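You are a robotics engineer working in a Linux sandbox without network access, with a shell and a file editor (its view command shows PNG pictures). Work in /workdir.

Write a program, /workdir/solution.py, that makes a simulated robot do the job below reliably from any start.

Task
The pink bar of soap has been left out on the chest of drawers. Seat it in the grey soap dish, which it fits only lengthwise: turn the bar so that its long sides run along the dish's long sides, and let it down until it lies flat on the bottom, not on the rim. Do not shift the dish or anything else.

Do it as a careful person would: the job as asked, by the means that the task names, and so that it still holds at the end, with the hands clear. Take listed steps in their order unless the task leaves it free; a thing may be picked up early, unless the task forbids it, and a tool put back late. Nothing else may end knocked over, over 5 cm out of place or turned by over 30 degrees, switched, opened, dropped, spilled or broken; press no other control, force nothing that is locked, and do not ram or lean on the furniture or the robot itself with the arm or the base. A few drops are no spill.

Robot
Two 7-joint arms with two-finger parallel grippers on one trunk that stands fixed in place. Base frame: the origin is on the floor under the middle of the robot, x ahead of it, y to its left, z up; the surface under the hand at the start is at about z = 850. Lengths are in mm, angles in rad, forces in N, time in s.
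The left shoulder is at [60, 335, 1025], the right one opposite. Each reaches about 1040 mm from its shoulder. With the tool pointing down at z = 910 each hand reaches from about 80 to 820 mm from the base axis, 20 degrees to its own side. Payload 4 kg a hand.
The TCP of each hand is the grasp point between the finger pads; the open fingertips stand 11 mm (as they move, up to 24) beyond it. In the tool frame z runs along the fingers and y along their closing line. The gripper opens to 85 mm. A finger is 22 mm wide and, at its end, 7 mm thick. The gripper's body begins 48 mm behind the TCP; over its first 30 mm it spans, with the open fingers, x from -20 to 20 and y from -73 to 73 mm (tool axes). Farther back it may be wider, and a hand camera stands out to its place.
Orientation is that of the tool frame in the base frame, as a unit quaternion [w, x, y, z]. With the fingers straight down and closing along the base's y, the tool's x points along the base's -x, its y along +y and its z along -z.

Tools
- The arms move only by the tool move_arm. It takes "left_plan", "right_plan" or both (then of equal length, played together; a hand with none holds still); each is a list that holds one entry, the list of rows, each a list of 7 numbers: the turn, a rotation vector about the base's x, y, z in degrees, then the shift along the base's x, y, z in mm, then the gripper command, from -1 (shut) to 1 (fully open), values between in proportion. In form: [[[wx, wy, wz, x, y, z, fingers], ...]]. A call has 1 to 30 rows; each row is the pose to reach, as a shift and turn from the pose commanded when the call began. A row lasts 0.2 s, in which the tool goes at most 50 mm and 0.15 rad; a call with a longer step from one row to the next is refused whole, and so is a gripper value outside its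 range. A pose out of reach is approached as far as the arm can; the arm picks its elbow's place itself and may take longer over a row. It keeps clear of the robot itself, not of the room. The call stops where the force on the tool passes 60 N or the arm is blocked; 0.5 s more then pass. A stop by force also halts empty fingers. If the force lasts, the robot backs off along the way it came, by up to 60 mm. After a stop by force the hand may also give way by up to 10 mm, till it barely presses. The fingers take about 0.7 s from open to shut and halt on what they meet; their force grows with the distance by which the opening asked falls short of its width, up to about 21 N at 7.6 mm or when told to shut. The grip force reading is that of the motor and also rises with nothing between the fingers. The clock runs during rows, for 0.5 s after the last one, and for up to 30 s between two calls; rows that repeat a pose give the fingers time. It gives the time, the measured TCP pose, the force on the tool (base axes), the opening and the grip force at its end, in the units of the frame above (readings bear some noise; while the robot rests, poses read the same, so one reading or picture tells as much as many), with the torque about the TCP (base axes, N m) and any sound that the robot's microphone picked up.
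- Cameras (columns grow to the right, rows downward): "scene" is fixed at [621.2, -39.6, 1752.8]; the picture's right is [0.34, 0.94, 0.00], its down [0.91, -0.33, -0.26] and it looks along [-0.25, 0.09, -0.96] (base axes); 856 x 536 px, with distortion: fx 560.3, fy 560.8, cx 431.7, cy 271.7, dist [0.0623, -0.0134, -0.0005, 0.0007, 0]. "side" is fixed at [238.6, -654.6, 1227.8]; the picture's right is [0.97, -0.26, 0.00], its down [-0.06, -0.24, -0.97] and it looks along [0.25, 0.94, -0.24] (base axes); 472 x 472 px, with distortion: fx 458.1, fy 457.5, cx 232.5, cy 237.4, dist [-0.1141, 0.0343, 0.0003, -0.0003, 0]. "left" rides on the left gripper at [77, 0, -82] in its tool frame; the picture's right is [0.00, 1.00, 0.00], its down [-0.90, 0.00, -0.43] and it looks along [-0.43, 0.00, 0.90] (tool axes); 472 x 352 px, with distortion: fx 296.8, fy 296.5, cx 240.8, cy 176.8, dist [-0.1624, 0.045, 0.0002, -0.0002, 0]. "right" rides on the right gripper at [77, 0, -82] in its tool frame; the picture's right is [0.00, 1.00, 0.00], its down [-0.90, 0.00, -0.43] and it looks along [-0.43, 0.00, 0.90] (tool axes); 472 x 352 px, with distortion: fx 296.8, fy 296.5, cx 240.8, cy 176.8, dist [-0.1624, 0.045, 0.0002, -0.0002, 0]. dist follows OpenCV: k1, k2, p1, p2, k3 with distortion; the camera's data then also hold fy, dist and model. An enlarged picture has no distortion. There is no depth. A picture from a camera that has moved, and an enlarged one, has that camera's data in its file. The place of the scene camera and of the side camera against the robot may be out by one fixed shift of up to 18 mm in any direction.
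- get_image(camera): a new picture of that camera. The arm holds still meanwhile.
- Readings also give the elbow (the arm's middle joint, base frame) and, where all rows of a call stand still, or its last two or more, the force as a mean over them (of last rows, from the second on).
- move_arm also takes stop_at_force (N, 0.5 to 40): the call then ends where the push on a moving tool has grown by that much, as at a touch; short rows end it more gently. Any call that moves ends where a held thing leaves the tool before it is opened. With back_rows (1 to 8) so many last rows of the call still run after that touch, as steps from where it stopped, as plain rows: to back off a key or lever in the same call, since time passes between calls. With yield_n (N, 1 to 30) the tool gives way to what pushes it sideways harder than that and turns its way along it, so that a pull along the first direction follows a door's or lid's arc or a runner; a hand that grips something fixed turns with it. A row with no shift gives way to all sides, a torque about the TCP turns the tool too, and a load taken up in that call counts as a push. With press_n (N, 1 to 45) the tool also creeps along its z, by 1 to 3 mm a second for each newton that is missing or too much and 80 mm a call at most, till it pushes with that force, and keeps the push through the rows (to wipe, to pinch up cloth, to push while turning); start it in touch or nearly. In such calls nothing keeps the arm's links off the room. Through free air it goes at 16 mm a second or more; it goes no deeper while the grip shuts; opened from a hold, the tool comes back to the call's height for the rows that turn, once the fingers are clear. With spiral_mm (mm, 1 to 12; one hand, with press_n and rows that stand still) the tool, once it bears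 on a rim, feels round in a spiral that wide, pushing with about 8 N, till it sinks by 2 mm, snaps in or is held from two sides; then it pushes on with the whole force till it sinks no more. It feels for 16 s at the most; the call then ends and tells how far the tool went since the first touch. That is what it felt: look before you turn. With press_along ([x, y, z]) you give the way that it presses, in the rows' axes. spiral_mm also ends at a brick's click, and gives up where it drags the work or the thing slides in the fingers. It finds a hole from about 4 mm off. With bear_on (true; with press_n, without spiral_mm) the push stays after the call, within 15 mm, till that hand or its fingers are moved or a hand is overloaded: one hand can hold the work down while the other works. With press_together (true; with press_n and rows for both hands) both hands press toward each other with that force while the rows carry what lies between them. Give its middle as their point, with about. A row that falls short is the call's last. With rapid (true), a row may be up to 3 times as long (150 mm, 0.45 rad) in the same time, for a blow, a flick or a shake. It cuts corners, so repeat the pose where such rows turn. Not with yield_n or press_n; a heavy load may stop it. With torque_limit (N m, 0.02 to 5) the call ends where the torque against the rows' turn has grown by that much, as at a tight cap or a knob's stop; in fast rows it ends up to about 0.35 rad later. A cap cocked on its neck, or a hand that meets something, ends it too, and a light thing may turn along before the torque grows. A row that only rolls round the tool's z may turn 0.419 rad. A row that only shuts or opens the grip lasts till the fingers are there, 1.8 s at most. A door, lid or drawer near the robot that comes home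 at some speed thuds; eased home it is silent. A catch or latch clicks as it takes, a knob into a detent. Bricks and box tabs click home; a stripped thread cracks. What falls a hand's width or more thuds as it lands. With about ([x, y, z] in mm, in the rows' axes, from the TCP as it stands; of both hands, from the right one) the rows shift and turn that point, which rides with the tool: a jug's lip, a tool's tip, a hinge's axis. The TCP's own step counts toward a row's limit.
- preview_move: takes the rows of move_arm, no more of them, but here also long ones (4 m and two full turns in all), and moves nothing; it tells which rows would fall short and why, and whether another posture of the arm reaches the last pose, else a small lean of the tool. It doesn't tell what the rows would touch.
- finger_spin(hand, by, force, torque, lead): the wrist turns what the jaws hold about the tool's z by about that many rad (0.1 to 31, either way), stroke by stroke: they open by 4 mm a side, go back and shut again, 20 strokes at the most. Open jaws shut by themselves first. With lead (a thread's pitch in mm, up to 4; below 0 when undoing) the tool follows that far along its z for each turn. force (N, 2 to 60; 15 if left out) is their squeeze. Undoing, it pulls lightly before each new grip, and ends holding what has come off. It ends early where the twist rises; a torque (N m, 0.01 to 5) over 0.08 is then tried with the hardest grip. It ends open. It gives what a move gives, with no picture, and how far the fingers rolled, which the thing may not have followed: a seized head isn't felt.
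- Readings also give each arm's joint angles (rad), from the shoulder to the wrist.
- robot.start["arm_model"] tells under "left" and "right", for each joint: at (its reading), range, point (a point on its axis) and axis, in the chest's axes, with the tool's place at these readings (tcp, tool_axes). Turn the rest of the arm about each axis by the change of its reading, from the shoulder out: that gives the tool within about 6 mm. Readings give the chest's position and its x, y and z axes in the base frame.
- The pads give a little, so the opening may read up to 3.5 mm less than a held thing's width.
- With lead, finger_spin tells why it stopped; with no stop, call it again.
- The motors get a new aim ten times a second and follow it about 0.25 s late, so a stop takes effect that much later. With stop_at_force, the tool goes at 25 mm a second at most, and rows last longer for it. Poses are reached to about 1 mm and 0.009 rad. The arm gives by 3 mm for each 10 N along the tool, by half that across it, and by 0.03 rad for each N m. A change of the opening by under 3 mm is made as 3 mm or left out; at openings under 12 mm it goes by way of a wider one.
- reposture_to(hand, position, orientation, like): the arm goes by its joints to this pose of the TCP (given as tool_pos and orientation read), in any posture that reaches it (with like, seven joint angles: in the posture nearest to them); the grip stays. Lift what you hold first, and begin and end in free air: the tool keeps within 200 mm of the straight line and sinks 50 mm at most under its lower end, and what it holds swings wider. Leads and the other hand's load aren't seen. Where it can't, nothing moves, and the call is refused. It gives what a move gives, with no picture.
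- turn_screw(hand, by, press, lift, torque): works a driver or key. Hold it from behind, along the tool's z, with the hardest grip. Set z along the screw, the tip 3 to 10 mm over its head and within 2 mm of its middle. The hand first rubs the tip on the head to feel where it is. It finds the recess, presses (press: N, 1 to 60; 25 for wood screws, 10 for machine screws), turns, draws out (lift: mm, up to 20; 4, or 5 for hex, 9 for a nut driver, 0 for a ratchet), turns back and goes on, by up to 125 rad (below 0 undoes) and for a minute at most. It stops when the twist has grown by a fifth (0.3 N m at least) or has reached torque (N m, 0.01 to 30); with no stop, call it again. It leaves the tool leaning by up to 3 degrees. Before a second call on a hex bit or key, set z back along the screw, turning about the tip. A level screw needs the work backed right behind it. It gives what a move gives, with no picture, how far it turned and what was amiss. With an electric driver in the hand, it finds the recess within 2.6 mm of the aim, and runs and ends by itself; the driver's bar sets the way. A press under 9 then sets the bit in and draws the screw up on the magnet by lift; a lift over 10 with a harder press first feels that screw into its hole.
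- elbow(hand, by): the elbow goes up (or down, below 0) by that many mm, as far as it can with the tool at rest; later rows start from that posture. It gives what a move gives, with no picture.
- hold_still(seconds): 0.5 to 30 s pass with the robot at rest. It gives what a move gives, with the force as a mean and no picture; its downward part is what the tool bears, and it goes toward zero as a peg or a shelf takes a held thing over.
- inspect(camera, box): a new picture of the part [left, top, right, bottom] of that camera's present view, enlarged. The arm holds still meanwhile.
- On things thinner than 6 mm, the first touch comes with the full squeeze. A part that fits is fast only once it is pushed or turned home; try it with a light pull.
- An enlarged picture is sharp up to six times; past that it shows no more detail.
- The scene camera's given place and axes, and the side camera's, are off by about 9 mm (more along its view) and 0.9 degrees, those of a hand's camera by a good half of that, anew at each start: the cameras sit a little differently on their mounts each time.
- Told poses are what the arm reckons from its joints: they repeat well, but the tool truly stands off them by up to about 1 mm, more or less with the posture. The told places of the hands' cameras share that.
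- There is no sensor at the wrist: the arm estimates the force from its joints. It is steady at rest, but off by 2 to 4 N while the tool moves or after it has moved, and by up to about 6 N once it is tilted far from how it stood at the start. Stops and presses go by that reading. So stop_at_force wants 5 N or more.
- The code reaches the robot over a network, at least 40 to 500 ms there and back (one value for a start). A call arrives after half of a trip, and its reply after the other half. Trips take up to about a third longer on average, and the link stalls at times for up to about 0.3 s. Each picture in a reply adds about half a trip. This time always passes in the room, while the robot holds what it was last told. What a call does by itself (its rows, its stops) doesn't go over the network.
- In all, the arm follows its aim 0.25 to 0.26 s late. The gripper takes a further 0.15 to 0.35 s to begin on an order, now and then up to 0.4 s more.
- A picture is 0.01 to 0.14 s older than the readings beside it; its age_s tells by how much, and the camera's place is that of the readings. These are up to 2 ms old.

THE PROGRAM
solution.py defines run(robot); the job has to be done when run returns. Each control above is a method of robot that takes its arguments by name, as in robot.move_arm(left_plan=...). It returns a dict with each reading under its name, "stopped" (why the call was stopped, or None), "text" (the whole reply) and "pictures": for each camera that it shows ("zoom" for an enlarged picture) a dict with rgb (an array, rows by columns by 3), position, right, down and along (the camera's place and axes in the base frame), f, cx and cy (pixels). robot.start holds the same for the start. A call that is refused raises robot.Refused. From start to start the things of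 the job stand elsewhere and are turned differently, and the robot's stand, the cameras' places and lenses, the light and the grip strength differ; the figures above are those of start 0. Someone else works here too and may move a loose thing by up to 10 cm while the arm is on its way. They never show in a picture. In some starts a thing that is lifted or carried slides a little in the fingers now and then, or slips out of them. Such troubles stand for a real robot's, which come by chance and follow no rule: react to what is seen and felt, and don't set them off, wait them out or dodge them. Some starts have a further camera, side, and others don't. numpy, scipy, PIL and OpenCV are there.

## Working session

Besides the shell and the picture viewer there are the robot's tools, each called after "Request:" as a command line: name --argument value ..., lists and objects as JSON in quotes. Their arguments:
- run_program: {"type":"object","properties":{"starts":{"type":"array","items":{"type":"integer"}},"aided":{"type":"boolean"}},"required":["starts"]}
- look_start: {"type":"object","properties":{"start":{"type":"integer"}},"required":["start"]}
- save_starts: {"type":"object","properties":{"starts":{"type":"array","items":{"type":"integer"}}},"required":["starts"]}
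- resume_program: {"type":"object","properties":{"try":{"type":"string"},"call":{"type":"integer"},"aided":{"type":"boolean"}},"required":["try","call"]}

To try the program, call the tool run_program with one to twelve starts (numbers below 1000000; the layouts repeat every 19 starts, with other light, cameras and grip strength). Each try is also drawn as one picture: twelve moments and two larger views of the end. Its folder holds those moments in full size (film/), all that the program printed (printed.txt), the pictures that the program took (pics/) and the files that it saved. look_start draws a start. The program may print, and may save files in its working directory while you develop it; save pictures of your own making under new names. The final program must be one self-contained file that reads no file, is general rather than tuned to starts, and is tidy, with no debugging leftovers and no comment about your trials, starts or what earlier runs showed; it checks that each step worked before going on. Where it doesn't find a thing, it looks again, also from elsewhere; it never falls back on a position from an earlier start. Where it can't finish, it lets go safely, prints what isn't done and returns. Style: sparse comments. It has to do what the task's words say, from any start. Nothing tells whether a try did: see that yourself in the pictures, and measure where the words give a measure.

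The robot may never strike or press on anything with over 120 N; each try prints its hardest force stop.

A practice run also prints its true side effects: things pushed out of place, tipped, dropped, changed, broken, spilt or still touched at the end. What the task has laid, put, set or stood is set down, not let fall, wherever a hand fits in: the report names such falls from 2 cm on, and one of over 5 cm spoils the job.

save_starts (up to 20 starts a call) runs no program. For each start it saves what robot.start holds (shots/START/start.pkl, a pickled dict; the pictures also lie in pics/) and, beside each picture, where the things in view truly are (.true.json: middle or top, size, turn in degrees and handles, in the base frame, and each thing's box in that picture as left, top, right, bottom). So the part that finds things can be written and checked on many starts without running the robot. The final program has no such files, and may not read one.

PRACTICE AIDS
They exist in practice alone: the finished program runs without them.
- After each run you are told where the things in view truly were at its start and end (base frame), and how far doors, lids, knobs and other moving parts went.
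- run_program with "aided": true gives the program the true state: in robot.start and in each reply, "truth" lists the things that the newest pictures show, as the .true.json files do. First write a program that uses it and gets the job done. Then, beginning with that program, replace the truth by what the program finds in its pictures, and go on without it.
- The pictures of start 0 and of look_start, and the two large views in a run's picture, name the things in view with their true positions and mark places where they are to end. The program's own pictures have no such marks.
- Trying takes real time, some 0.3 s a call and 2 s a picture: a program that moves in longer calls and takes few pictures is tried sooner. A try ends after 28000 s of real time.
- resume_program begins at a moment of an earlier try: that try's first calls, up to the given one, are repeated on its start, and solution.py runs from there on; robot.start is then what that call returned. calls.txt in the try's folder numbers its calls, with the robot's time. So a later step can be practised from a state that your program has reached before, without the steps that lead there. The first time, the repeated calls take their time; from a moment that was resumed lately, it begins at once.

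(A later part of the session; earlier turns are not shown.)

```bash
cd /workdir; cat dev/c_room.py dev/d_arm.py
```

```text
# ---------------------------------------------------------------- the room

def oven_side(views, least):
    """The y of the oven's side wall; None if it doesn't stand out.

    The wall mirrors the wood, so its upper edge shows as a long, straight step to a brighter grey.
    """
    y, length = GRID[0, :, 1], 0
    across = np.float32([[-0.5, -0.5, 0, 0.5, 0.5]])
    for view in views:
        image = np.dstack([view.tint @ DISH.contrast / 0.1, view.logs.mean(-1) / 0.15])
        image, seen = view.plan_view(image, OVEN_TOP - 5)
        step = np.clip(cv2.filter2D(image, -1, across).min(-1), 0, 1) ** 2
        length += CELL * (step * cv2.erode(seen.astype(np.uint8), np.ones(across.shape))).sum(0) * (y > least)
    near = abs(y - y[length.argmax()]) < 15
    if length.max() < max(130, 2 * length[~near].max()):
        return None
    return np.average(y, weights=near * np.maximum(length - length.max() / 2, 0))


def dish_gap(points, dish, hollow=True):
    """Least distance of a group of points from the dish. Its first point decides on which side of the wall it is."""
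    z = points[..., 2]
    local = placed(points.reshape(-1, 3), inverse(dish)).reshape(points.shape)
    wall = box_distance(local[..., :2], DISH.half[:2], DISH.corner) + 0.42 * np.clip(RIM - z, 0, RIM - TOP)
    within = np.minimum(np.maximum(-wall - 2.4, z - RIM), z - RIBS)
    return np.where(hollow & (wall[..., :1] < 0), within, np.maximum(wall, z - RIM)).min(-1)


def finger_gap(pose, opening, dish):
    finger = finger_points(opening)
    return np.minimum(*(dish_gap(placed(finger * [1, side, 1], pose), dish) for side in (-1, 1)))


class Room:
    """What the hand must keep clear of: the oven, the wall behind the chest and whatever isn't bare wood.

    Such things count as low, but for the red timer and for places that no picture shows.
    """

    LOW, TALL = TOP + 15, TOP + 58
    RED = (0.92, 0.15)

    def __init__(self, views, side, dish):
        self.side = side
        wood, _ = self.covered(views, (0, 0), 0.15, TOP + 8)
        bar, _ = self.covered(views, SOAP.tint, 0.18, TOP + 8)
        red, seen = self.covered(views, self.RED, 0.4, TOP + 50)
        beside = GRID[..., 1] < side
        own = box_distance((GRID - dish[0][:2]) @ dish[1][:2, :2], DISH.half[:2], DISH.corner) < 8
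        _, parts = cv2.connectedComponents((wood | bar | own).astype(np.uint8), connectivity=4)
        free = self.opened(parts == np.bincount(parts[parts > 0]).argmax(), True)
        strip = beside & (GRID[..., 1] > side - 250)
        ended = ((free & strip).sum(1) * CELL < 40) & (GRID[:, 0, 0] > dish[0][0])
        self.back = GRID[ended, 0, 0].min(initial=GRID[-1, 0, 0])
        self.low = distance_transform_edt(free | ~beside) * CELL
        self.tall = distance_transform_edt(~self.opened((red | ~(seen | free)) & beside, False)) * CELL - 6

    @staticmethod
    def covered(views, tint, spread, z):
        """Where any of the views shows this tint at this height, and where any shows anything."""
        like, seen = map(np.array, zip(*(view.plan_view(view.likeness(tint, spread), z) for view in views)))
        return (seen & (like > 0.5)).any(0), seen.any(0)

    @staticmethod
    def opened(mask, fill):
        kind = cv2.MORPH_CLOSE if fill else cv2.MORPH_OPEN
        return cv2.morphologyEx(mask.astype(np.uint8), kind, np.ones((3, 3), np.uint8)) > 0

    def gap(self, points):
        x, y, z = np.moveaxis(points, -1, 0)
        i, j = np.moveaxis(np.clip((points[..., :2] - CORNER) / CELL + 0.5, 0, np.array(self.low.shape) - 1), -1, 0)
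        cell = i.astype(int), j.astype(int)
        oven = np.maximum(self.side - y, z - OVEN_TOP) - 3
        wall = self.back - x - 35 * (z > TOP + 150)
        clutter = np.minimum(np.maximum(self.low[cell], z - self.LOW), np.maximum(self.tall[cell], z - self.TALL)) - 1
        return np.minimum(np.minimum(oven, wall), clutter)

    def clearance(self, spheres, pose):
        return (self.gap(placed(spheres[:, :3], pose)) - spheres[:, 3]).min(-1)


def headroom(spheres, pose):
    return (placed(spheres[:, :3], pose)[..., 2] - spheres[:, 3]).min(-1) - TOP


# ---------------------------------------------------------------- the arm

SHOULDER = np.array([60.0, -335.0, 1025.0])
UPPER_ARM, FOREARM, HAND = 420.8, 314.3, 309.5


def posture(pose):
    """With the right elbow up: the wrist's distance from the shoulder, its bend and its roll."""
    across, along = pose[1][..., 1], pose[1][..., 2]
    wrist = pose[0] - HAND * along - SHOULDER
    stretch = np.linalg.norm(wrist, axis=-1, keepdims=True)
    out = wrist / stretch
    foot = (stretch ** 2 + UPPER_ARM ** 2 - FOREARM ** 2) / (2 * stretch)
    elbow = out * foot + unit(UP - out * out[..., 2:]) * np.sqrt(np.maximum(UPPER_ARM ** 2 - foot ** 2, 0))
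    forearm = unit(wrist - elbow)
    hinge = np.cross(along, forearm)
    roll = np.arctan2(-np.sum(np.cross(hinge, across) * along, -1), np.sum(hinge * across, -1))
    return stretch[..., 0], np.arccos(np.clip(np.sum(forearm * along, -1), -1, 1)), roll


def comfortable(pose, reach=728):
    stretch, bend, roll = posture(pose)
    return (stretch < reach) & (bend > 0.3) & (bend < 2.0) & (abs(roll) < 2.75)


def backed(pose, distance):
    return pose[0] - np.expand_dims(distance, -1) * pose[1][..., 2], pose[1]


def raised(pose, height):
    return pose[0] + np.multiply.outer(height, UP), pose[1]


def chosen(poses, index):
    return poses[0][index], poses[1][index]


def single(pose):
    return pose[0][None], pose[1][None]


def joined(paths):
    return np.concatenate([path[0] for path in paths]), np.concatenate([path[1] for path in paths])


def turn_between(a, b):
    return np.linalg.norm(rotvec(a[1] @ np.swapaxes(b[1], -1, -2)), axis=-1)


def close(a, b, distance, degrees):
    return np.linalg.norm(a[0] - b[0]) < distance and turn_between(a, b) < degrees * DEG


def between(a, b, upright=DOWN, long_way=False):
    """Closely spaced poses from a to b. The lean and the yaw of R @ upright change evenly."""
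    (lean_a, yaw_a), (lean_b, yaw_b) = lean_and_yaw(a[1] @ upright), lean_and_yaw(b[1] @ upright)
    turn = wrap(yaw_b - yaw_a)
    turn -= long_way * np.copysign(2 * np.pi, turn)
    count = 1 + int(max(np.linalg.norm(b[0] - a[0]) / 2, (abs(turn) + np.linalg.norm(lean_b - lean_a)) / 0.01))
    s = np.arange(1, count + 1)[:, None] / count
    turns = rot(lean_a + s * (lean_b - lean_a)) @ yawed(yaw_a + s[:, 0] * turn) @ upright.T
    return a[0] + s * (b[0] - a[0]), turns


class Arm:
    def __init__(self, robot, hand):
        self.robot, self.hand, self.state, self.opening = robot, hand, robot.start, 85.0

    @property
    def pose(self):
        w, x, y, z = self.state[f'{self.hand}_orientation']
        return np.array(self.state[f'{self.hand}_tool_pos'], float), Rotation.from_quat([x, y, z, w]).as_matrix()

    @property
    def width(self):
        return self.state[f'{self.hand}_gripper_width']

    def plan(self, path):
        place, turn = self.pose
        turns = rotvec(path[1] @ turn.T)
        for i in range(1, len(turns)):
            if np.linalg.norm(turns[i] - turns[i - 1]) > np.pi:
                turns[i] -= 2 * np.pi * unit(turns[i])
        fingers = np.full(len(turns), self.opening / 42.5 - 1)
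        return {f'{self.hand}_plan': [np.c_[turns / DEG, path[0] - place, fingers].tolist()]}

    def reaches(self, path):
        rows = np.unique(np.linspace(0, len(path[0]) - 1, 31)[1:].round().astype(int))
        return 'every row is in reach' in self.robot.preview_move(**self.plan(chosen(path, rows)))['text']

    def follow(self, path, pace, **options):
        """Run along the path at so many mm a row, till its end or a stop."""
        behind = joined([single(self.pose), chosen(path, slice(-1))])
        steps = np.maximum(np.linalg.norm(path[0] - behind[0], axis=1), 260 * turn_between(path, behind))
        rows = np.flatnonzero(np.diff(np.r_[np.floor(np.cumsum(steps / pace)), -1]))
        for part in np.array_split(rows, 1 + (len(rows) - 1) // 30):
            self.state = self.robot.move_arm(**self.plan(chosen(path, part)), **options)
            if self.state['stopped']:
                return

    def go(self, goal, pace, **options):
        self.follow(between(self.pose, goal), pace, **options)

    def press(self, force):
        still = joined([single(self.pose)] * 5)
        self.state = self.robot.move_arm(**self.plan(still), press_n=force, press_along=[0, 0, -1])

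    def ease_off(self):
        """End a press so slowly that what was pressed does not rock."""
        heights = np.linspace(0, 7, 30)
        self.state = self.robot.move_arm(**self.plan(joined([single(raised(self.pose, h)) for h in heights])))

    def grip(self, opening):
        self.opening = opening
        self.state = self.robot.move_arm(**self.plan(between(self.pose, self.pose)))
```

```bash
cd /workdir; cat dev/e_plan.py
```

```text
# ---------------------------------------------------------------- planning

APPROACH_OPENING, HOLD_WIDTH, RELEASE_OPENING = 70.0, 55.0, 59.0
HOVER, DRAG_FORCE = 55.0, 11
CARRY_Z = RIM + 29
BAR_SPHERES = np.pad(SOAP.points[::7], ((0, 0), (0, 1)))


def combinations(*ranges):
    return np.array(list(itertools.product(*ranges)), float).T


def tightness(clearance):
    return np.where(clearance > 0, 0.025 * np.maximum(14 - clearance, 0) ** 2, np.inf)


def side_grips():
    """Poses of the tool in the bar's frame, with both pads past its widest, and how awkward each is."""
    flip, pitch, roll, bite = combinations((0, 180), range(-40, 25, 8), range(-16, 17, 4), (3.5, 7))
    turn = about(0, roll) @ about(2, flip) @ DOWN @ about(1, -pitch)
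    depth = np.maximum(4.5, bite + SOAP.half[1] * np.sin(abs(roll) * DEG))
    place = (depth - fingertip(HOLD_WIDTH))[:, None] * turn[:, :, 2]
    return (place, turn), 0.001 * pitch ** 2 + 0.1 * np.maximum(pitch, 0) + 0.012 * roll ** 2 + 0.9 * (7 - bite)


class Planner:
    """Its options are (cost, tool pose, what follows). A detour is what it costs to set the bar down on the way."""

    def __init__(self, room, dish, detour=12):
        self.room, self.dish, self.detour = room, dish, detour

    def approach_cost(self, pose):
        """What it costs to come in along the tool's axis to these poses; infinite where the hand doesn't fit."""
        spheres = hand_spheres(APPROACH_OPENING)
        stages = [backed(pose, distance) for distance in (0, 15, HOVER)]
        clearance = np.min([self.room.clearance(spheres, stage) for stage in stages], 0)
        cost = tightness(clearance) + tightness(4 * finger_gap(pose, APPROACH_OPENING, self.dish) + 4)
        return np.where((headroom(spheres, pose) > 2) & comfortable(stages[0]) & comfortable(stages[-1]), cost, np.inf)

    def seatings(self, grip):
        """For grips (the tool in the bar's frame): tool poses that seat the bar, their costs, and how early to let go.

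        A leaning hand keeps its lower finger off the rim by a slight roll or shift of the bar, or by stopping short.
        """
        flip, mirror, extra, shift = combinations((0, 180), (0, 1), (0, -2, 2.5, 5, 10, 16), (0, -2, 2, -4, 4))
        flat = level(self.dish[1]) @ about(2, flip)
        turn = flat @ about(0, (REST_ROLL - extra) * (1 - 2 * mirror))
        middle = np.c_[np.tile(self.dish[0][:2], (len(turn), 1)), RIBS - (turn[:, 2] @ SOAP.points.T).min(1)]
        bars = middle + shift[:, None] * flat[:, :, 1], turn
        pose = compose(bars, (grip[0][..., None, :], grip[1][..., None, :, :]))
        early = np.full(pose[0].shape[:-1], 99.0)
        for height in (13, 10, 7, 5, 3, 1.5, 0):
            early[finger_gap(raised(pose, height), RELEASE_OPENING, self.dish) > 0.5] = height
        pose = raised(pose, early)
        cost = tightness(self.room.clearance(hand_spheres(RELEASE_OPENING), pose))
        cost += 7 * mirror + 0.5 * abs(extra) + 6 * (extra > 5) + 0.3 * abs(shift) + 0.5 * early
        fits = (early < 99) & comfortable(pose) & comfortable(backed(pose, 36 - early), 732)
        return pose, np.where(fits, cost, np.inf), early

    def grips(self):
        grips, awkward = side_grips()
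        seats, costs, _ = self.seatings(grips)
        return grips, awkward, seats, costs, posture(seats)[2]

    def grasps(self, bar):
        """Ways to grip the bar, each followed by the pose that seats it, or by None if it has to be gripped anew."""
        grips, awkward, seats, seat_cost, seat_roll = self.grips
        poses = compose(bar, grips)
        cost = self.approach_cost(poses) + awkward
        after = seat_cost + 0.3 * abs(posture(poses)[2][:, None] - seat_roll)
        detour = after.min() + self.detour
        return [(cost[i] + min(after[i, k], detour), chosen(poses, i),
                 chosen(seats, (i, k)) if after[i, k] < detour else None)
                for i, k in enumerate(after.argmin(1)) if np.isfinite(cost[i] + detour)]

    def ease(self, bar):
        return min([cost for cost, _, _ in self.grasps(bar)], default=np.inf)

    def room_for(self, bars):
        points = placed(BAR_SPHERES[:, :3], bars) * [1, 1, 0] + TOP * UP
        outside = box_distance(placed(points, inverse(self.dish))[..., :2], DISH.half[:2], DISH.corner)
        return np.minimum(self.room.gap(points), outside).min(-1)

    def spots(self, bar, reach, turns):
        """Free poses near the bar's, well inside the chest's edges and off the cord at its back, with their costs."""
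        x, y, turn = combinations(*[np.linspace(-reach, reach, 19)] * 2, turns)
        shift = np.c_[x, y, 0 * x] @ level(bar[1]).T
        poses = (np.r_[bar[0][:2], TOP + SOAP.half[2]] + shift,
                 level(bar[1]) @ about(2, turn) @ about(0, np.copysign(REST_ROLL, roll_of(bar[1]))))
        least = np.min([bar[0][:2], self.dish[0][:2], (self.room.back - 250, self.room.side - 200)], 0)
        cost = tightness((self.room_for(poses) - 4) / 1.5) + 0.2 * np.maximum(poses[0][:, 0] - self.room.back + 150, 0)
        cost += 0.02 * np.hypot(x, y) + 0.01 * abs(turn)
        fine = np.flatnonzero(np.isfinite(cost) & (poses[0][:, :2] > least - 1).all(1))
        return chosen(poses, fine), cost[fine]

    def rests(self, tool, held):
        """Tool poses that set the held bar down where it can be gripped well, the best first."""
        spots, cost = self.spots(compose(tool, held), 225, range(-180, 180, 30))
        poses = compose(spots, inverse(held))
        cost += self.approach_cost(poses) + 0.3 * abs(posture(poses)[2] - posture(tool)[2])
        cost += 0.03 * np.maximum(200 - np.linalg.norm(spots[0] - self.dish[0], axis=1), 0)
        best = [i for i in cost.argsort()[:250] if np.isfinite(cost[i])]
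        return [chosen(poses, i) for i in sorted(best, key=lambda i: cost[i] + min(self.ease(chosen(spots, i)), 99))]

    def slides(self, bar, goals, aside):
        """Ways to press on the bar's shoulders with the fingertips, each followed by the poses that slide it along."""
        flip, lean = combinations((90, 270), range(-36, 37, 6))
        turn = about(2, flip) @ DOWN @ about(1, -lean)
        heel = np.c_[8 * np.sign(lean), 0 * lean, 0 * lean + fingertip(APPROACH_OPENING)]
        press = np.array([0, aside, SOAP.half[2] - 1]) - (turn @ heel[..., None])[..., 0], turn
        first, *strokes = (compose((pose[0], level(pose[1])), press) for pose in (bar, *goals))
        cost = sum(map(self.approach_cost, (first, *strokes))) + 0.02 * abs(lean) + 0.05 * np.maximum(lean, 0)
        fine = np.isfinite(cost) & (abs(posture(first)[2] - posture(strokes[-1])[2]) < 2)
        return [(cost[i], chosen(first, i), [chosen(pose, i) for pose in strokes]) for i in np.flatnonzero(fine)]

    def drags(self, bar):
        """Ways to slide the bar to where it can be gripped."""
        options = []
        goals, cost = self.spots(bar, 90, range(-60, 61, 15))
        cost += 0.02 * turn_between(goals, bar) / DEG
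        least = min(self.room_for(single(bar))[0], 3) - 2
        for i in cost.argsort():
            goal = chosen(goals, i)
            if len(options) < 400 and self.room_for(between(bar, goal, np.eye(3))).min() > least:
                ways = self.slides(bar, [goal], -8 * unit((goal[0] - bar[0]) @ bar[1])[1])
                after = self.ease(goal) if ways else np.inf
                options += [(way + cost[i] + after, *poses) for way, *poses in ways if np.isfinite(after)]
        return options

    def settles(self, bar):
        """Ways to centre the seated bar. The last stroke rolls it onto the flat that it lay on at first."""
        turn = level(self.dish[1]) @ about(2, 180 * (bar[1][:, 0] @ self.dish[1][:, 0] < 0))
        middle = np.r_[self.dish[0][:2], bar[0][2]]
        return self.slides(bar, [(middle + across * turn[:, 1], turn) for across in (-6, 3)], 7)
```

```bash
cd /workdir; cat dev/f_job.py dev/z_dev.py; cat dev/sub.py dev/show.py dev/t_plan.py
```

```text
# ---------------------------------------------------------------- the job

SURVEY_Z = TOP + 425
SEARCH_SPOTS = [(470, 50), (640, 50), (520, 230), (470, -150), (680, -150), (650, 230)]


def viewpoint(eye, target, yaw):
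    """The tool pose that aims the hand camera at the target from the eye, or from as near to it as the arm gets."""
    eye, level = np.r_[eye, SURVEY_Z], yawed(yaw * DEG) @ DOWN
    while True:
        turn = rot(swing(level @ CAMERA_AXIS, np.r_[target, TOP] - eye)) @ level
        pose = eye - turn @ CAMERA_PLACE, turn
        if posture(pose)[0] < 700:
            return pose
        eye[:2] += 10 * unit(SHOULDER[:2] - eye[:2])


class Job:
    def __init__(self, robot):
        self.robot = robot
        self.arm = Arm(robot, 'right')
        self.belief = Belief()
        self.room = self.side = None
        self.held = None
        self.handled = False
        self.detours = self.nudges = 0

    @property
    def bar(self):
        """The bar's pose. Lying about level, it lies on one of its two flats."""
        place, turn = self.belief.poses[SOAP]
        if self.held is None and abs(roll_of(turn)) < 10 and abs(turn[2, 0]) < np.sin(2.5 * DEG):
            turn = level(turn) @ about(0, np.copysign(REST_ROLL, roll_of(turn)))
        return place, turn

    @property
    def dish(self):
        return self.belief.poses[DISH]

    # -------- looking

    def picture(self, box=None):
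        finger = finger_points(self.arm.width)
        hidden = [placed(finger * [1, side, 1], self.arm.pose) for side in (-1, 1)]
        if box is None:
            return View(self.robot.get_image(camera='right')['pictures']['right'], self.belief.mount, hidden)
        return View(self.robot.inspect(camera='right', box=box)['pictures']['zoom'], self.belief.mount, hidden)

    def observe(self, view, thing, guess, least=0.55):
        """Fit a thing that lies free. The bar's frame is kept so that its first rest has the roll REST_ROLL."""
        if thing is DISH:
            return self.belief.observe(view, DISH, guess, Belief.FLAT, least)
        before = self.belief.poses.get(SOAP)
        if not self.belief.observe(view, SOAP, guess, Belief.ANYHOW if self.handled else Belief.RESTING, least):
            return False
        place, turn = self.belief.poses[SOAP]
        by_roll = before is None or (abs(roll_of(turn)) > 1.5 and not self.handled)
        if roll_of(turn) > 0 if by_roll else turn[:, 0] @ before[1][:, 0] < 0:
            self.belief.poses[SOAP] = place, turn @ about(2, 180)
        return True

    def sight(self, view, thing, near=None):
        """Find the thing in this picture and fit it in an enlarged one."""
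        for guess, score in candidates(view, thing, near):
            uv = view.project(placed(thing.points, guess))
            margin = 24 * view.scale(guess[0])
            box = np.r_[np.maximum(uv.min(0) - margin, 0), np.minimum(uv.max(0) + margin, view.size)]
            if score > 0.9 and self.observe(self.picture(box.astype(int).tolist()), thing, guess):
                return True
        return False

    def rough_places(self):
        """Where to look: where the things were last seen, or else where the scene camera shows them."""
        scene = View(self.robot.get_image(camera='scene')['pictures']['scene'], np.zeros(6))
        places = {thing: pose[0][:2] for thing, pose in self.belief.poses.items()}
        for thing in (SOAP, DISH):
            found = candidates(scene, thing)
            if found and found[0][1] > 1.45:
                places[thing] = found[0][0][0][:2]
        return places

    def survey(self):
        """Look from above, from two sides at least, till the bar, the dish and the oven are found."""
        self.rise()
        places, views, seen = self.rough_places(), [], set()

        def look(eye, target, yaw):
            self.move(viewpoint(eye, target, yaw))
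            if self.arm.opening < 85:
                self.arm.grip(85)
            views.append(self.picture())
            for thing in (SOAP, DISH):
                if self.sight(views[-1], thing):
                    seen.add(thing)
                    places[thing] = self.belief.poses[thing][0][:2]

        for spot in np.array(SEARCH_SPOTS, float):
            if len(places) < 2:
                look(spot - [120, 40], spot, -30)
        if len(places) == 2:
            look(places[SOAP] - [140, 70], places[SOAP] + [50, 0], -20)
            middle = np.array([(places[SOAP][0] + places[DISH][0]) / 2, max(places[SOAP][1], places[DISH][1])])
            look(middle - [0, 30], middle + [0, 15], -95)
            look(places[DISH] - [50, 130], places[DISH] - [40, 150], -95)
        for thing in (SOAP, DISH):
            for spot in np.array([places[thing]] * (thing in places) + SEARCH_SPOTS, float):
                if thing not in seen:
                    look(spot - [70, 70], spot, -50)
            if thing not in seen:
                raise Setback(f'the {thing.name} is nowhere to be seen')
        least = max(places[SOAP][1] + 20, places[DISH][1] + 35)
        for x, y in (None, None), (550, least), (650, least + 100), (500, least + 180):
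            if self.side is None:
                if x:
                    look((x, y - 30), (x, y + 20), -90)
                self.side = oven_side(views, least)
        if self.side is None:
            raise Setback('the side of the oven could not be made out')
        self.room = Room(views, self.side, self.dish)

    def look_at_load(self):
        """See that the bar sits in the fingers as it did, or measure it anew; then measure the dish under it."""
        view, expected = self.picture(), compose(self.arm.pose, self.held)
        self.belief.assume(SOAP, expected, Belief.GRIPPED)
        if not self.belief.observe(view, SOAP, expected, Belief.SLIPPED, 0.25):
            raise Setback('the bar is not seen between the fingers')
        if not close(self.bar, expected, 1.5, 4):
            self.held = compose(inverse(self.arm.pose), self.bar)
        view.hidden.append(placed(SOAP.points, self.bar))
        guesses = [self.dish] + [guess for guess, _ in candidates(view, DISH, self.dish[0])]
        if not any(self.observe(view, DISH, guess, 0.25) for guess in guesses):
            raise Setback('the dish is no longer where it was')

    # -------- moving

    def gaps(self, path):
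        spheres = hand_spheres(self.arm.width)
        if self.room is None:
            return headroom(spheres, path) + TOP - OVEN_TOP
        gap = np.minimum(self.room.clearance(spheres, path), headroom(spheres, path) - 20)
        if self.held is not None:
            bar = compose(path, self.held)
            gap = np.minimum(gap, np.minimum(self.room.clearance(BAR_SPHERES, bar), headroom(BAR_SPHERES, bar)))
            gap = np.minimum(gap, dish_gap(placed(SOAP.points, bar), self.dish, hollow=False))
        return gap

    def move(self, goal):
        """Go through free air, the slower the closer to things, by the first route that keeps clear."""
        start = self.arm.pose
        loaded = self.held is not None
        wanted = min(25, self.gaps(joined([single(start), single(goal)])).min()) - 1
        routes = []
        for lift, shift, upright in itertools.product((0, 10, 45) if loaded else (0, 50, 110), (0, 25, 60, 110, 170),
                                                      (self.held[1], DOWN) if loaded else (DOWN,)):
            first, last = ((pose[0] + [0, -shift, lift], pose[1]) for pose in (start, goal))
            for long_way in (False, True):
                path = joined([between(start, first), between(first, last, upright, long_way), between(last, goal)])
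                stretch, _, roll = posture(path)
                if stretch.max() < max(734, stretch[0] + 1) and abs(np.diff(roll)).max() < 1:
                    gap = self.gaps(path)
                    cost = max(wanted - gap.min(), 0) + (shift / 40 + lift / 5 if loaded else (shift + lift) / 100)
                    if gap.min() > min(wanted, 0):
                        routes.append((cost, path, gap))
                    break
        for _, path, gap in sorted(routes, key=lambda route: route[0])[:6]:
            if self.arm.reaches(path):
                near = np.array([gap[max(i - 10, 0):i + 20].min() for i in range(len(gap))])
                self.arm.follow(path, np.clip(4 + 0.7 * near, 4, 16 if loaded else 30))
                if self.arm.state['stopped'] or not close(self.arm.pose, goal, 6, 3):
                    raise Setback(self.arm.state['stopped'] or 'the arm fell short of its goal')
                return
        raise Setback('there is no clear route')

    def feel(self, goal, force=6):
        """Go slowly and stop at a touch. Returns by how much the tool is short of the goal."""
        self.arm.go(goal, 5, stop_at_force=force)
        return np.linalg.norm(self.arm.pose[0] - goal[0])

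    def rise(self):
        place, turn = self.arm.pose
        if place[2] < TOP + 76:
            self.arm.go(backed((place, turn), (place[2] - TOP - 78) / min(turn[2, 2], -0.7)), 8)
        if self.room is None and place[2] < OVEN_TOP + 60:
            self.arm.go((np.r_[place[:2], OVEN_TOP + 60], turn), 30)

    def park_left(self):
        left = Arm(self.robot, 'left')
        place, turn = left.pose
        height = max(place[2], OVEN_TOP + 100)
        left.go((np.r_[place[:2], height], turn), 30)
        left.go((np.array([230, 400, height + 20]), turn), 30)

    def close_in(self, options):
        """Hover behind the best of the options, look at the bar and choose again, till the choice stands."""
        pose = None
        for _ in range(5):
            found = options(self.bar)
            if not found:
                raise Setback('the hand does not fit at the bar')
            _, pose, sequel = min(found, key=lambda way: way[0] + (4 * turn_between(way[1], pose) if pose else 0))
            if close(self.arm.pose, backed(pose, HOVER), 12, 9) and self.arm.opening == APPROACH_OPENING:
                self.arm.go(backed(pose, 35), 8)
                return pose, sequel
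            self.move(backed(pose, HOVER))
            self.arm.grip(APPROACH_OPENING)
            if not self.sight(self.picture(), SOAP, self.bar[0]):
                raise Setback('the bar is no longer where it was')
        raise Setback('the hand could not be lined up with the bar')

    def arrive(self, pose):
        """Go the last of the way to the bar and see that it still lies as it did."""
        before = self.bar
        if self.feel(pose, 8) > 3:
            self.handled = True
            raise Setback('the fingers met something on their way to the bar')
        if not self.observe(self.picture(), SOAP, before, 0.3) or np.linalg.norm(self.bar[0] - before[0]) > 4:
            raise Setback('the bar was moved')
        self.handled = True

    # -------- handling

    def slide(self, options):
        first, strokes = self.close_in(options)
        self.arrive(raised(first, 9))
        self.feel(raised(first, -6), 5)
        self.arm.press(DRAG_FORCE)
        sunk = self.arm.pose[0] - first[0]
        for place, turn in strokes:
            if not self.arm.state['stopped']:
                self.arm.go((place + sunk, turn), 4, press_n=DRAG_FORCE, press_along=[0, 0, -1])
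        self.belief.assume(SOAP, compose(self.arm.pose, compose(inverse(first), self.bar)), Belief.ANYHOW)
        self.arm.ease_off()
        self.arm.go(raised(self.arm.pose, 8), 3)

    def check_grip(self):
        if not 50 < self.arm.width < 59:
            raise Setback('the bar is not in the fingers')

    def pick(self, planner):
        grasp, seat = self.close_in(planner.grasps)
        self.arrive(grasp)
        self.arm.grip(0)
        self.check_grip()
        place, turn = compose(inverse(self.arm.pose), self.bar)
        self.held = place * [1, 0, 1], rot(swing(turn[:, 0], turn[:, 0] * [1, 0, 1])) @ turn
        self.arm.go(raised(self.arm.pose, max(CARRY_Z - self.bar[0][2], 15)), 8)
        self.check_grip()
        return seat

    def seat(self, goal):
        """Carry the bar over the dish, line the two up by sight and let it down."""
        def above():
            return raised(goal, CARRY_Z - compose(goal, self.held)[0][2])

        for _ in range(6):
            self.move(above())
            self.check_grip()
            self.look_at_load()
            poses, costs, early = Planner(self.room, self.dish).seatings(inverse(self.held))
            best = np.argmin(costs + 3 * turn_between(poses, goal))
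            if not np.isfinite(costs[best]):
                raise Setback('the bar cannot be seated with this grip')
            goal = chosen(poses, best)
            if close(self.arm.pose, above(), 7, 5):
                break
        else:
            raise Setback('the bar could not be lined up with the dish')
        self.arm.go(raised(goal, 22), 4)
        self.feel(raised(goal, 0 if early[best] else -2), 5)
        self.check_grip()
        if self.arm.pose[0][2] > goal[0][2] + 6:
            self.arm.go(raised(self.arm.pose, 25), 5)
            raise Setback('the bar caught on the dish')
        self.release()

    def release(self):
        self.belief.assume(SOAP, compose(self.arm.pose, self.held), Belief.ANYHOW)
        self.held = None
        self.arm.grip(RELEASE_OPENING)
        self.arm.go(backed(self.arm.pose, 15), 3)
        self.rise()

    def set_down(self):
        """Put the held bar on a free spot of the chest."""
        for pose in Planner(self.room, self.dish).rests(self.arm.pose, self.held)[:8]:
            with contextlib.suppress(Setback):
                self.move(raised(pose, CARRY_Z - TOP - SOAP.half[2]))
                break
        if self.arm.width > 45:
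            self.feel(raised(self.arm.pose, TOP + 12 - compose(self.arm.pose, self.held)[0][2]), 5)
        self.release()

    def let_go(self):
        """After a setback: set down what is held, and draw back."""
        if self.held is not None and self.arm.width > 45:
            self.set_down()
        elif self.held is not None:
            self.release()
        elif self.arm.opening == 0:
            self.arm.grip(APPROACH_OPENING)
        self.rise()

    def seated(self):
        place, turn = compose(inverse(self.dish), self.bar)
        low = self.bar[0][2] < RIBS + SOAP.half[2] + 4.5 and abs(turn[2, 0]) < np.sin(5 * DEG)
        lengthwise = abs(place[0]) < 12 and abs(place[1]) < 13 and abs(turn[1, 0]) < np.sin(12 * DEG)
        return low and lengthwise and abs(roll_of(self.bar[1])) < 11

    def step(self):
        """Look, and do what is next. Returns whether the job is done."""
        self.survey()
        planner = Planner(self.room, self.dish, 14 + 25 * self.detours)
        if self.seated():
            aside = abs((self.bar[0] - self.dish[0]) @ self.dish[1][:, 1])
            if (roll_of(self.bar[1]) < 0 and aside < 5.5) or self.nudges == 3 or not planner.settles(self.bar):
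                return True
            self.nudges += 1
            self.slide(planner.settles)
        elif planner.grasps(self.bar):
            goal = self.pick(planner)
            if goal:
                self.seat(goal)
            else:
                self.detours += 1
                self.set_down()
        else:
            self.slide(planner.drags)
        self.rise()
        self.sight(self.picture(), SOAP, self.bar[0])
        return False


def run(robot):
    job = Job(robot)
    job.park_left()
    for _ in range(12):
        try:
            if job.step():
                print('The bar of soap lies flat in the dish.')
                return
        except (Setback, robot.Refused) as why:
            print(f'Setback: {why}.')
            with contextlib.suppress(robot.Refused):
                job.let_go()
    print('Not done: the bar of soap was not seen lying flat in the dish.')



# ================================================================ development harness
import pickle, time, traceback
np.set_printoptions(precision=1, suppress=True, linewidth=200)
LOG = []; TRUTH = {}; JOB = []


class Spy:
    def __init__(s, r):
        s.r = r; s.start = r.start; s.Refused = r.Refused; s.last = r.start; s.note(r.start); s.n = 0
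    def note(s, reply):
        for t in reply.get('truth') or []: TRUTH[t['name']] = t
    def __getattr__(s, name):
        def call(**kw):
            out = getattr(s.r, name)(**kw); s.note(out); s.n += 1
            if name == 'move_arm':
                s.last = out
                if VERBOSE > 1 and JOB and JOB[0].held is not None and 'bar of soap' in TRUTH:
                    P = Arm.pose.fget(type('A', (), dict(state=out, hand='right'))); t = TRUTH['bar of soap']
                    print('    # held true', (np.array(t['centre']) - P[0]) @ P[1], 'est', JOB[0].held[0], brief(t), 'dish', brief(TRUTH['soap dish']))
                if VERBOSE > 1: print('      mv', s.n, out['time'], out['right_tool_pos'], out['right_ft_force'], out['right_gripper_width'], (out['stopped'] or '')[:130], 'q7 %.2f/%.2f' % (out['right_joint angles'][6], posture(Arm.pose.fget(type('A', (), dict(state=out, hand='right'))))[2]))
            if name in ('get_image', 'inspect'):
                LOG.append(dict(tag=kw['camera'] + ('z' if name == 'inspect' else '') + str(s.n), pic=list(out['pictures'].values())[0], last={k: v for k, v in s.last.items() if k != 'pictures'}, truth=out.get('truth'), held=JOB[0].held if JOB else None, mount=JOB[0].belief.mount.copy() if JOB else None))
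            return out
        return call


def brief(t): return f"{np.array(t['centre']).astype(int)} y{t['yaw']:.0f} t{t['tilt']}"
_observe = Belief.observe
def observe(self, view, thing, guess, *a, **k):
    ok = _observe(self, view, thing, guess, *a, **k)
    LOG[-1].setdefault('fits', []).append((thing.name, ok, self.poses[thing] if ok else guess, self.mount.copy()))
    t = TRUTH.get(thing.name)
    if ok and t and VERBOSE:
        p = self.poses[thing]
        print('   ', LOG[-1]['tag'], thing.name[-4:], 'err', p[0] - t['centre'], '%.1f' % (wrap(lean_and_yaw(p[1])[1] - t['yaw'] * DEG, np.pi) / DEG), 'roll %.1f pitch %.1f /%d' % (roll_of(p[1]) * np.sign(p[1][:, 0] @ yawed(t['yaw'] * DEG)[:, 0]), np.arcsin(p[1][2, 0]) / DEG, t['tilt']), 'z %d' % t['centre'][2])
    elif VERBOSE and not ok: print('   ', LOG[-1]['tag'], thing.name[-4:], 'no fit')
    return ok
Belief.observe = observe
_side = oven_side
def oven_side(views, least):
    y = _side(views, least); t = TRUTH.get('mini oven temperature dial')
    pickle.dump((views, least, t and t['centre'][1] - 33), open('oven.pkl', 'wb')) if False else None
    LOG[-1]['oven'] = (least, y, t and t['centre'][1] - 33, JOB[0].belief.mount.copy())
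    if VERBOSE: print('  oven', y and round(y, 1), t and t['centre'][1] - 33)
    return t['centre'][1] - 33 if CHEAT_OVEN else y
def wrap_method(name):
    f = getattr(Job, name)
    def g(self, *a, **k):
        try: return f(self, *a, **k)
        finally:
            if VERBOSE: print(' ', name, 't%.0f' % self.arm.state['time'], 'w', self.arm.width, *[brief(TRUTH[n]) for n in ('bar of soap', 'soap dish') if n in TRUTH])
    setattr(Job, name, g)
for _n in ('slide', 'pick', 'seat', 'set_down', 'let_go'): wrap_method(_n)
_init = Job.__init__
def init(self, robot): _init(self, robot); JOB[:] = [self]
Job.__init__ = init
_run = run
def run(robot):
    import sys, io
    t0 = time.process_time(); real = sys.stdout; sys.stdout = buf = io.StringIO()
    try: (EXPERIMENT or _run)(Spy(robot))
    except Exception: traceback.print_exc(limit=-4, file=__import__('sys').stdout)
    print('cpu %.0f' % (time.process_time() - t0))
    pickle.dump(LOG, open('log.pkl', 'wb')); sys.stdout = real; open('full.txt', 'w').write(buf.getvalue())
    print('\n'.join(l for l in buf.getvalue().splitlines() if not l.startswith(('    right', '      mv', '    oven', '    #'))))
EXPERIMENT = None
def sub(f,a,b):
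    f='/workdir/dev/'+f; s=open(f).read(); assert s.count(a)==1,(f,a,s.count(a)); open(f,'w').write(s.replace(a,b))
def cut(f,a,b,new):
    f='/workdir/dev/'+f; s=open(f).read(); assert s.count(a)==1,(f,a); i=s.index(a); j=s.index(b,i) if b else len(s); open(f,'w').write(s[:i]+new+s[j:])
import pickle,cv2,numpy as np,sys
from mont import mont
L=pickle.load(open(sys.argv[1]+'/log.pkl','rb'))
idx=[int(a) for a in sys.argv[2:]] or range(len(L))
ims=[]
for i in idx:
    l=L[i]; im=np.ascontiguousarray(l['pic']['rgb'][:,:,::-1])
    k=min(472/im.shape[1],352/im.shape[0]); im=cv2.resize(im,None,fx=k,fy=k,interpolation=cv2.INTER_AREA)
    c=np.zeros((352,472,3),np.uint8); c[:im.shape[0],:im.shape[1]]=im[:352,:472]; cv2.putText(c,f"{i} {l['tag']}",(5,20),0,.6,(0,255,0),2); ims.append(c)
cv2.imwrite('dev/m.png',mont(ims,min(len(ims),4),(472,352)))
import pickle,sys,time,glob
exec(''.join(open('/workdir/dev/'+f).read() for f in ('a_head.py','b_see.py','c_room.py','d_arm.py','e_plan.py')))
np.set_printoptions(precision=1,suppress=True,linewidth=200)
def tool(l):
    q=l['last']['right_orientation']; return np.array(l['last']['right_tool_pos']),Rotation.from_quat(q[1:]+q[:1]).as_matrix()
def hid(l):
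    f=finger_points(l['last']['right_gripper_width']); return [placed(f*[1,s,1],tool(l)) for s in (-1,1)]
def load(r):
    L=pickle.load(open(r+'/log.pkl','rb')); k=[i for i,l in enumerate(L) if 'oven' in l][0]
    least,_,y0,mount=L[k]['oven']
    views=[View(l['pic'],mount,hid(l)) for l in L[:k+1] if l['tag'].startswith('right') and not l['tag'].startswith('rightz')]
    P={}
    for l in L[:k+1]:
        for n,ok,p,m in l.get('fits',[]):
            if ok: P[n]=p
    bar=P['bar of soap']
    if roll_of(bar[1])>0: bar=bar[0],bar[1]@about(2,180)
    return views,least,y0,bar,P['soap dish'],L
if __name__=='__main__':
  for r in sys.argv[1:]:
    views,least,y0,bar,dish,L=load(r); room=Room(views,y0,dish); t=time.time(); P=Planner(room,dish,14); G=P.grasps(bar)
    print(r,'back',room.back,'grasps',len(G),'direct',sum(g[2] is not None for g in G),'ease %.1f'%P.ease(bar),'seat min %.1f'%P.grips[3].min(),'%.1fs'%(time.time()-t),end=' ')
    t=time.time()
    if not G:
        D=P.drags(bar); b=min(D,key=lambda w:w[0]); print('drags',len(D),'%.1f'%b[0],b[2][0][0]-b[1][0],'%.0f'%(turn_between(b[1],b[2][0])/DEG),'%.1fs'%(time.time()-t))
    else:
        b=min(G,key=lambda w:w[0]); held=compose(inverse(b[1]),bar); R=P.rests(b[1],held); s=compose(R[0],held)
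        print('best direct',b[2] is not None,'rests',len(R),s[0],'%.0f'%(lean_and_yaw(s[1])[1]/DEG),'ease %.1f'%P.ease(s),'%.1fs'%(time.time()-t))
```

```bash
cd /workdir; grep -v '      mv' runs/025_start52/full.txt | grep -v '# held' | head -80; ls runs/025_start52 runs/025_start52/film; cat dev/t_load.py; cat dev/x_mirror.py dev/x_slide.py
```

```text
    rightz8 soap err [-1.3  7.6 -0. ] -0.7 roll -4.9 pitch 0.0 /0 z 865
    rightz9 dish err [-2.1  6.4 -0. ] 0.1 roll -0.1 pitch 0.0 /0 z 862
    rightz13 soap err [-1.4  0.2 -0.2] -0.8 roll -6.7 pitch 0.1 /0 z 865
    rightz14 dish err [-2.4 -0.6  0.1] -0.0 roll 0.2 pitch -0.1 /0 z 862
    rightz18 dish err [-1.8 -0.1  0. ] 0.1 roll 0.1 pitch -0.2 /0 z 862
  oven 226.4 225.0
    rightz23 soap err [-0.9 -0.3 -0.2] -0.4 roll -6.4 pitch -0.1 /0 z 865
    right26 soap err [-0.6 -0.7 -0.2] -0.5 roll -5.7 pitch -0.2 /0 z 865
  pick t36 w 54.0 [506 114 903] y10 t1 [578 -22 862] y-167 t0
  seat t39 w 0.0 [549  37 871] y13 t25 [580 -28 862] y-167 t0
Setback: stopped in row 9 (right hand): the held thing left the tool; the commanded pose is now the measured one.
  let_go t43 w 58.8 [549  39 865] y12 t11 [580 -28 862] y-167 t0
    rightz38 soap err [-1.   0.4 -3.4] -0.3 roll 4.6 pitch 3.5 /11 z 865
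    rightz39 dish err [-2.  -0.3 -0.2] 0.1 roll -0.0 pitch -0.1 /0 z 862
    rightz43 soap err [-2.1 -0.7 -0.6] 0.4 roll 8.4 pitch -0.4 /11 z 865
    rightz44 dish err [-2.1 -0.5 -0.2] 0.2 roll -0.1 pitch -0.1 /0 z 862
    rightz48 soap err [-1.8  0.  -0.2] 0.5 roll 9.3 pitch -0.6 /11 z 865
    rightz49 dish err [-1.9  0.1 -0.2] 0.1 roll -0.0 pitch -0.2 /0 z 862
    rightz54 soap err [-1.7 -0.2  0.6] 0.3 roll 6.5 pitch -0.3 /11 z 865
    right57 soap err [-1.9 -0.2  0.5] 0.3 roll 6.2 pitch -0.5 /11 z 865
  pick t82 w 59.6 [547  41 865] y13 t12 [578 -24 862] y-168 t1
Setback: the bar is not in the fingers.
  let_go t85 w 70.3 [547  45 865] y13 t0 [578 -24 862] y-168 t0
    rightz66 soap err [-2.1 -0.3  0.3] -0.4 roll -5.9 pitch -0.7 /0 z 865
    rightz67 dish err [-1.7 -0.3 -0.2] 0.3 roll -0.1 pitch -0.1 /0 z 862
    rightz71 soap err [-1.6 -0.6 -0.4] -0.6 roll -6.1 pitch -0.0 /0 z 865
    rightz72 dish err [-1.1 -0.6 -0.1] 0.3 roll -0.1 pitch -0.1 /0 z 862
    rightz76 soap err [-1.8  1.5 -0.1] 0.9 roll -14.4 pitch -2.1 /0 z 865
    rightz77 dish err [-1.4 -0.2 -0.2] 0.3 roll -0.1 pitch -0.3 /0 z 862
    rightz82 soap err [-1.3  0.7  0.8] 0.1 roll -14.6 pitch -1.4 /0 z 865
    right85 soap err [-1.2  0.9  0.3] 0.1 roll -14.2 pitch -1.2 /0 z 865
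  pick t123 w 58.0 [546  47 900] y13 t1 [577 -15 888] y-167 t12
    right90 soap err [-0.9  0.2 -1.3] 1.1 roll -2.9 pitch 0.3 /8 z 904
    right90 dish no fit
    right90 dish no fit
    right90 dish no fit
    right90 dish no fit
  seat t126 w 58.0 [577 -25 904] y12 t8 [607 -84 881] y-167 t21
Setback: the dish is no longer where it was.
  set_down t140 w 58.8 [548  97 865] y12 t0 [580  29 862] y-167 t0
  let_go t140 w 58.8 [548  97 865] y12 t0 [580  29 862] y-167 t0
    rightz102 soap err [-1.9 -0.1  0. ] 0.1 roll -6.5 pitch -0.2 /0 z 865
    rightz103 dish err [-2.4 -0.2 -0.2] 0.4 roll -0.1 pitch -0.1 /0 z 862
    rightz107 soap err [-1.9 -0.5 -0.1] 0.1 roll -6.7 pitch 0.2 /0 z 865
    rightz108 dish err [-2.3 -0.5 -0.2] 0.4 roll -0.1 pitch -0.1 /0 z 862
    rightz112 soap err [-1.9  0.2  0.2] 0.1 roll -6.5 pitch -0.3 /0 z 865
    rightz113 dish err [-2.5  0.  -0.2] 0.3 roll -0.1 pitch -0.2 /0 z 862
    rightz118 soap err [-0.9  0.3  0.2] 0.1 roll -6.1 pitch -0.3 /0 z 865
    right121 soap err [-0.8  0.2  0.1] 0.1 roll -5.7 pitch -0.4 /0 z 865
  pick t174 w 59.6 [547  99 865] y12 t1 [578  33 862] y-168 t0
Setback: the bar is not in the fingers.
  let_go t178 w 70.0 [547 100 865] y12 t0 [578  33 862] y-168 t0
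    rightz131 soap err [-1.7  0.3 -1.3] 0.1 roll -5.4 pitch 1.1 /0 z 865
    rightz132 dish err [-2.  -0.4 -0.2] 0.0 roll -0.1 pitch -0.1 /0 z 862
    rightz136 soap err [-2.1 -0.2 -0.2] 0.4 roll -6.6 pitch 0.3 /0 z 865
    rightz137 dish err [-2.  -0.4 -0.2] 0.2 roll -0.1 pitch -0.1 /0 z 862
    rightz141 soap err [-2.   0.5  0.2] 0.4 roll -6.3 pitch -0.2 /0 z 865
    rightz142 dish err [-1.9 -0.  -0.2] 0.1 roll -0.1 pitch -0.2 /0 z 862
    rightz147 soap err [-1.7  0.4  2.2] 0.2 roll -3.7 pitch -2.6 /0 z 865
    right150 soap err [-1.8  0.2  1.9] 0.4 roll -4.2 pitch -2.0 /0 z 865
  pick t218 w 59.6 [546 102 865] y13 t1 [578  37 862] y-167 t0
Setback: the bar is not in the fingers.
  let_go t221 w 70.0 [545 104 865] y13 t0 [577  37 862] y-167 t0
    rightz159 soap err [-0.9 -0.5 -0.6] -0.6 roll -4.7 pitch 0.4 /0 z 865
    rightz160 dish err [-1.2 -0.5 -0.2] 0.0 roll -0.1 pitch -0.1 /0 z 862
    rightz164 soap err [-1.3 -0.9 -0. ] -0.5 roll -6.1 pitch 0.2 /0 z 865
    rightz165 dish err [-1.3 -0.5 -0.1] 0.1 roll -0.1 pitch -0.1 /0 z 862
    rightz169 soap err [-1.2 -0.5  0.2] -0.5 roll -6.3 pitch -0.1 /0 z 865
    rightz170 dish err [-1.2 -0.4 -0.2] 0.1 roll -0.1 pitch -0.2 /0 z 862
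    rightz175 soap err [-0.8 -0.3  0.6] -0.5 roll -6.2 pitch -0.2 /0 z 865
    right178 soap err [-0.6 -0.2  0.7] -0.4 roll -5.9 pitch -0.3 /0 z 865
  pick t259 w 59.6 [545 106 865] y13 t1 [577  40 862] y-168 t0
Setback: the bar is not in the fingers.
  let_go t262 w 70.0 [544 107 865] y13 t0 [576  40 862] y-168 t0
    rightz187 soap err [-0.9  0.1 -1. ] -0.7 roll -5.2 pitch 0.6 /0 z 865
    rightz188 dish err [-1.4 -0.2 -0.2] 0.4 roll -0.1 pitch -0.1 /0 z 862
    rightz192 soap err [-1.1 -0.2 -0.2] -0.5 roll -6.3 pitch 0.2 /0 z 865
    rightz193 dish err [-1.1 -0.1 -0.2] 0.5 roll -0.1 pitch -0.1 /0 z 862
    rightz197 soap err [-0.8  0.4  0.1] -0.4 roll -6.3 pitch -0.2 /0 z 865
    rightz198 dish err [-0.9  0.3 -0.2] 0.4 roll -0.1 pitch -0.2 /0 z 862
runs/025_start52:
calls.txt
film
film.png
full.txt
log.pkl
pics
printed.txt
solution.py

runs/025_start52/film:
00_0s.png
01_32s.png
02_57s.png
03_91s.png
04_115s.png
05_159s.png
06_189s.png
07_262s.png
08_303s.png
09_381s.png
10_444s.png
11_501s.png
import sys
from t_plan import *
import os
def collect():
    C=[]
    for r in sorted(glob.glob('../runs/*/log.pkl')):
        if int(r.split('/')[2][:3])<12: continue
        L=pickle.load(open(r,'rb')); prev=False
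        for l in L:
            h=l.get('held') is not None and l['tag'].startswith('right') and not l['tag'].startswith('rightz')
            if h and not prev and l.get('truth'):
                t=[t for t in l['truth'] if t['name']=='bar of soap']
                if t: C.append((r.split('/')[2],l,t[0]))
            prev=h
    return C
if __name__=='__main__':
    C=collect(); pickle.dump(C,open('load.pkl','wb'))
    for n,l,t in C:
        v=View(l['pic'],l['mount'].copy(),hid(l)); exp=compose(tool(l),l['held']); B=Belief(); B.covariance[:6,:6]=np.diag(np.r_[.3,.3,.5,[.1*DEG]*3]**2)
        def tilt(R): return np.arccos((R@about(0,-REST_ROLL))[2,2])/DEG
        out=[f"{n:12s} prior {(exp[0]-t['centre'])@level(exp[1])} t{tilt(exp[1]):.0f}/{t['tilt']}".ljust(48)]
        for sp in (B.GRIPPED,B.SLIPPED):
            ch,cov,vis,fit=fit_outline(v,SOAP,exp,B.forgetting(SOAP,sp,exp[1])); p=nudged(exp,ch[6:12])
            out.append(f"{(p[0]-t['centre'])@level(exp[1])} p{(ch[9:12]@exp[1])[1]/DEG:.0f} t{tilt(p[1]):.0f} {fit/vis:.2f}".ljust(34))
        print(*out,'%.2f'%vis)
_seatings = Planner.seatings
def seatings(self, grip):
    p, c, e = _seatings(self, grip)
    flip, mirror, extra, shift = combinations((0, 180), (0, 1), (0, -2, 2.5, 5, 10, 16), (0, -2, 2, -4, 4))
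    return p, c + 14 * (1 - mirror), e
Planner.seatings = seatings
def EXPERIMENT(robot):
    global DRAG_OPENING, DRAG_FORCE, VERBOSE
    job = Job(robot); job.park_left(); job.survey()
    planner = Planner(job.room, job.dish)
    home = job.bar
    for opening, force in [(60, 11), (66, 11), (66, 15), (72, 11), (72, 15)]:
        DRAG_OPENING, DRAG_FORCE = float(opening), force
        for shift, turn in (([15, -15, 0], 30), ([0, 0, 0], 0), ([50, -10, 0], 0), ([0, 0, 0], 0)):
            t0 = dict(TRUTH['bar of soap'])
            goal = home[0] + shift, about(2, turn) @ home[1]
            want = goal[0] - job.bar[0], wrap(lean_and_yaw(goal[1])[1] - lean_and_yaw(job.bar[1])[1], np.pi) / DEG
            def options(bar):
                g = goal[0], about(2, wrap(lean_and_yaw(goal[1])[1] - lean_and_yaw(bar[1])[1], np.pi) / DEG) @ bar[1]
                return planner.slides(bar, g, -8 * unit((g[0] - bar[0]) @ bar[1])[1])
            if not options(job.bar):
                print('none'); continue
            try:
                job.slide(options)
                job.rise(); job.sight(job.picture(), SOAP, job.bar[0])
            except Setback as e:
                print('setback', e); job.let_go(); job.survey()
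            t1 = TRUTH['bar of soap']
            print('TRIAL', opening, force, 'want', want[0][:2].round(), '%.0f' % want[1], '->', (np.array(t1['centre']) - t0['centre'])[:2], '%.0f' % wrap(t1['yaw'] - t0['yaw'], 180), 't', t1['tilt'], 'lean %.0f' % (np.arccos(-job.arm.pose[1][2, 2]) / DEG))
for _n in ('slide',): setattr(Job, _n, getattr(Job, _n).__closure__[0].cell_contents)
```

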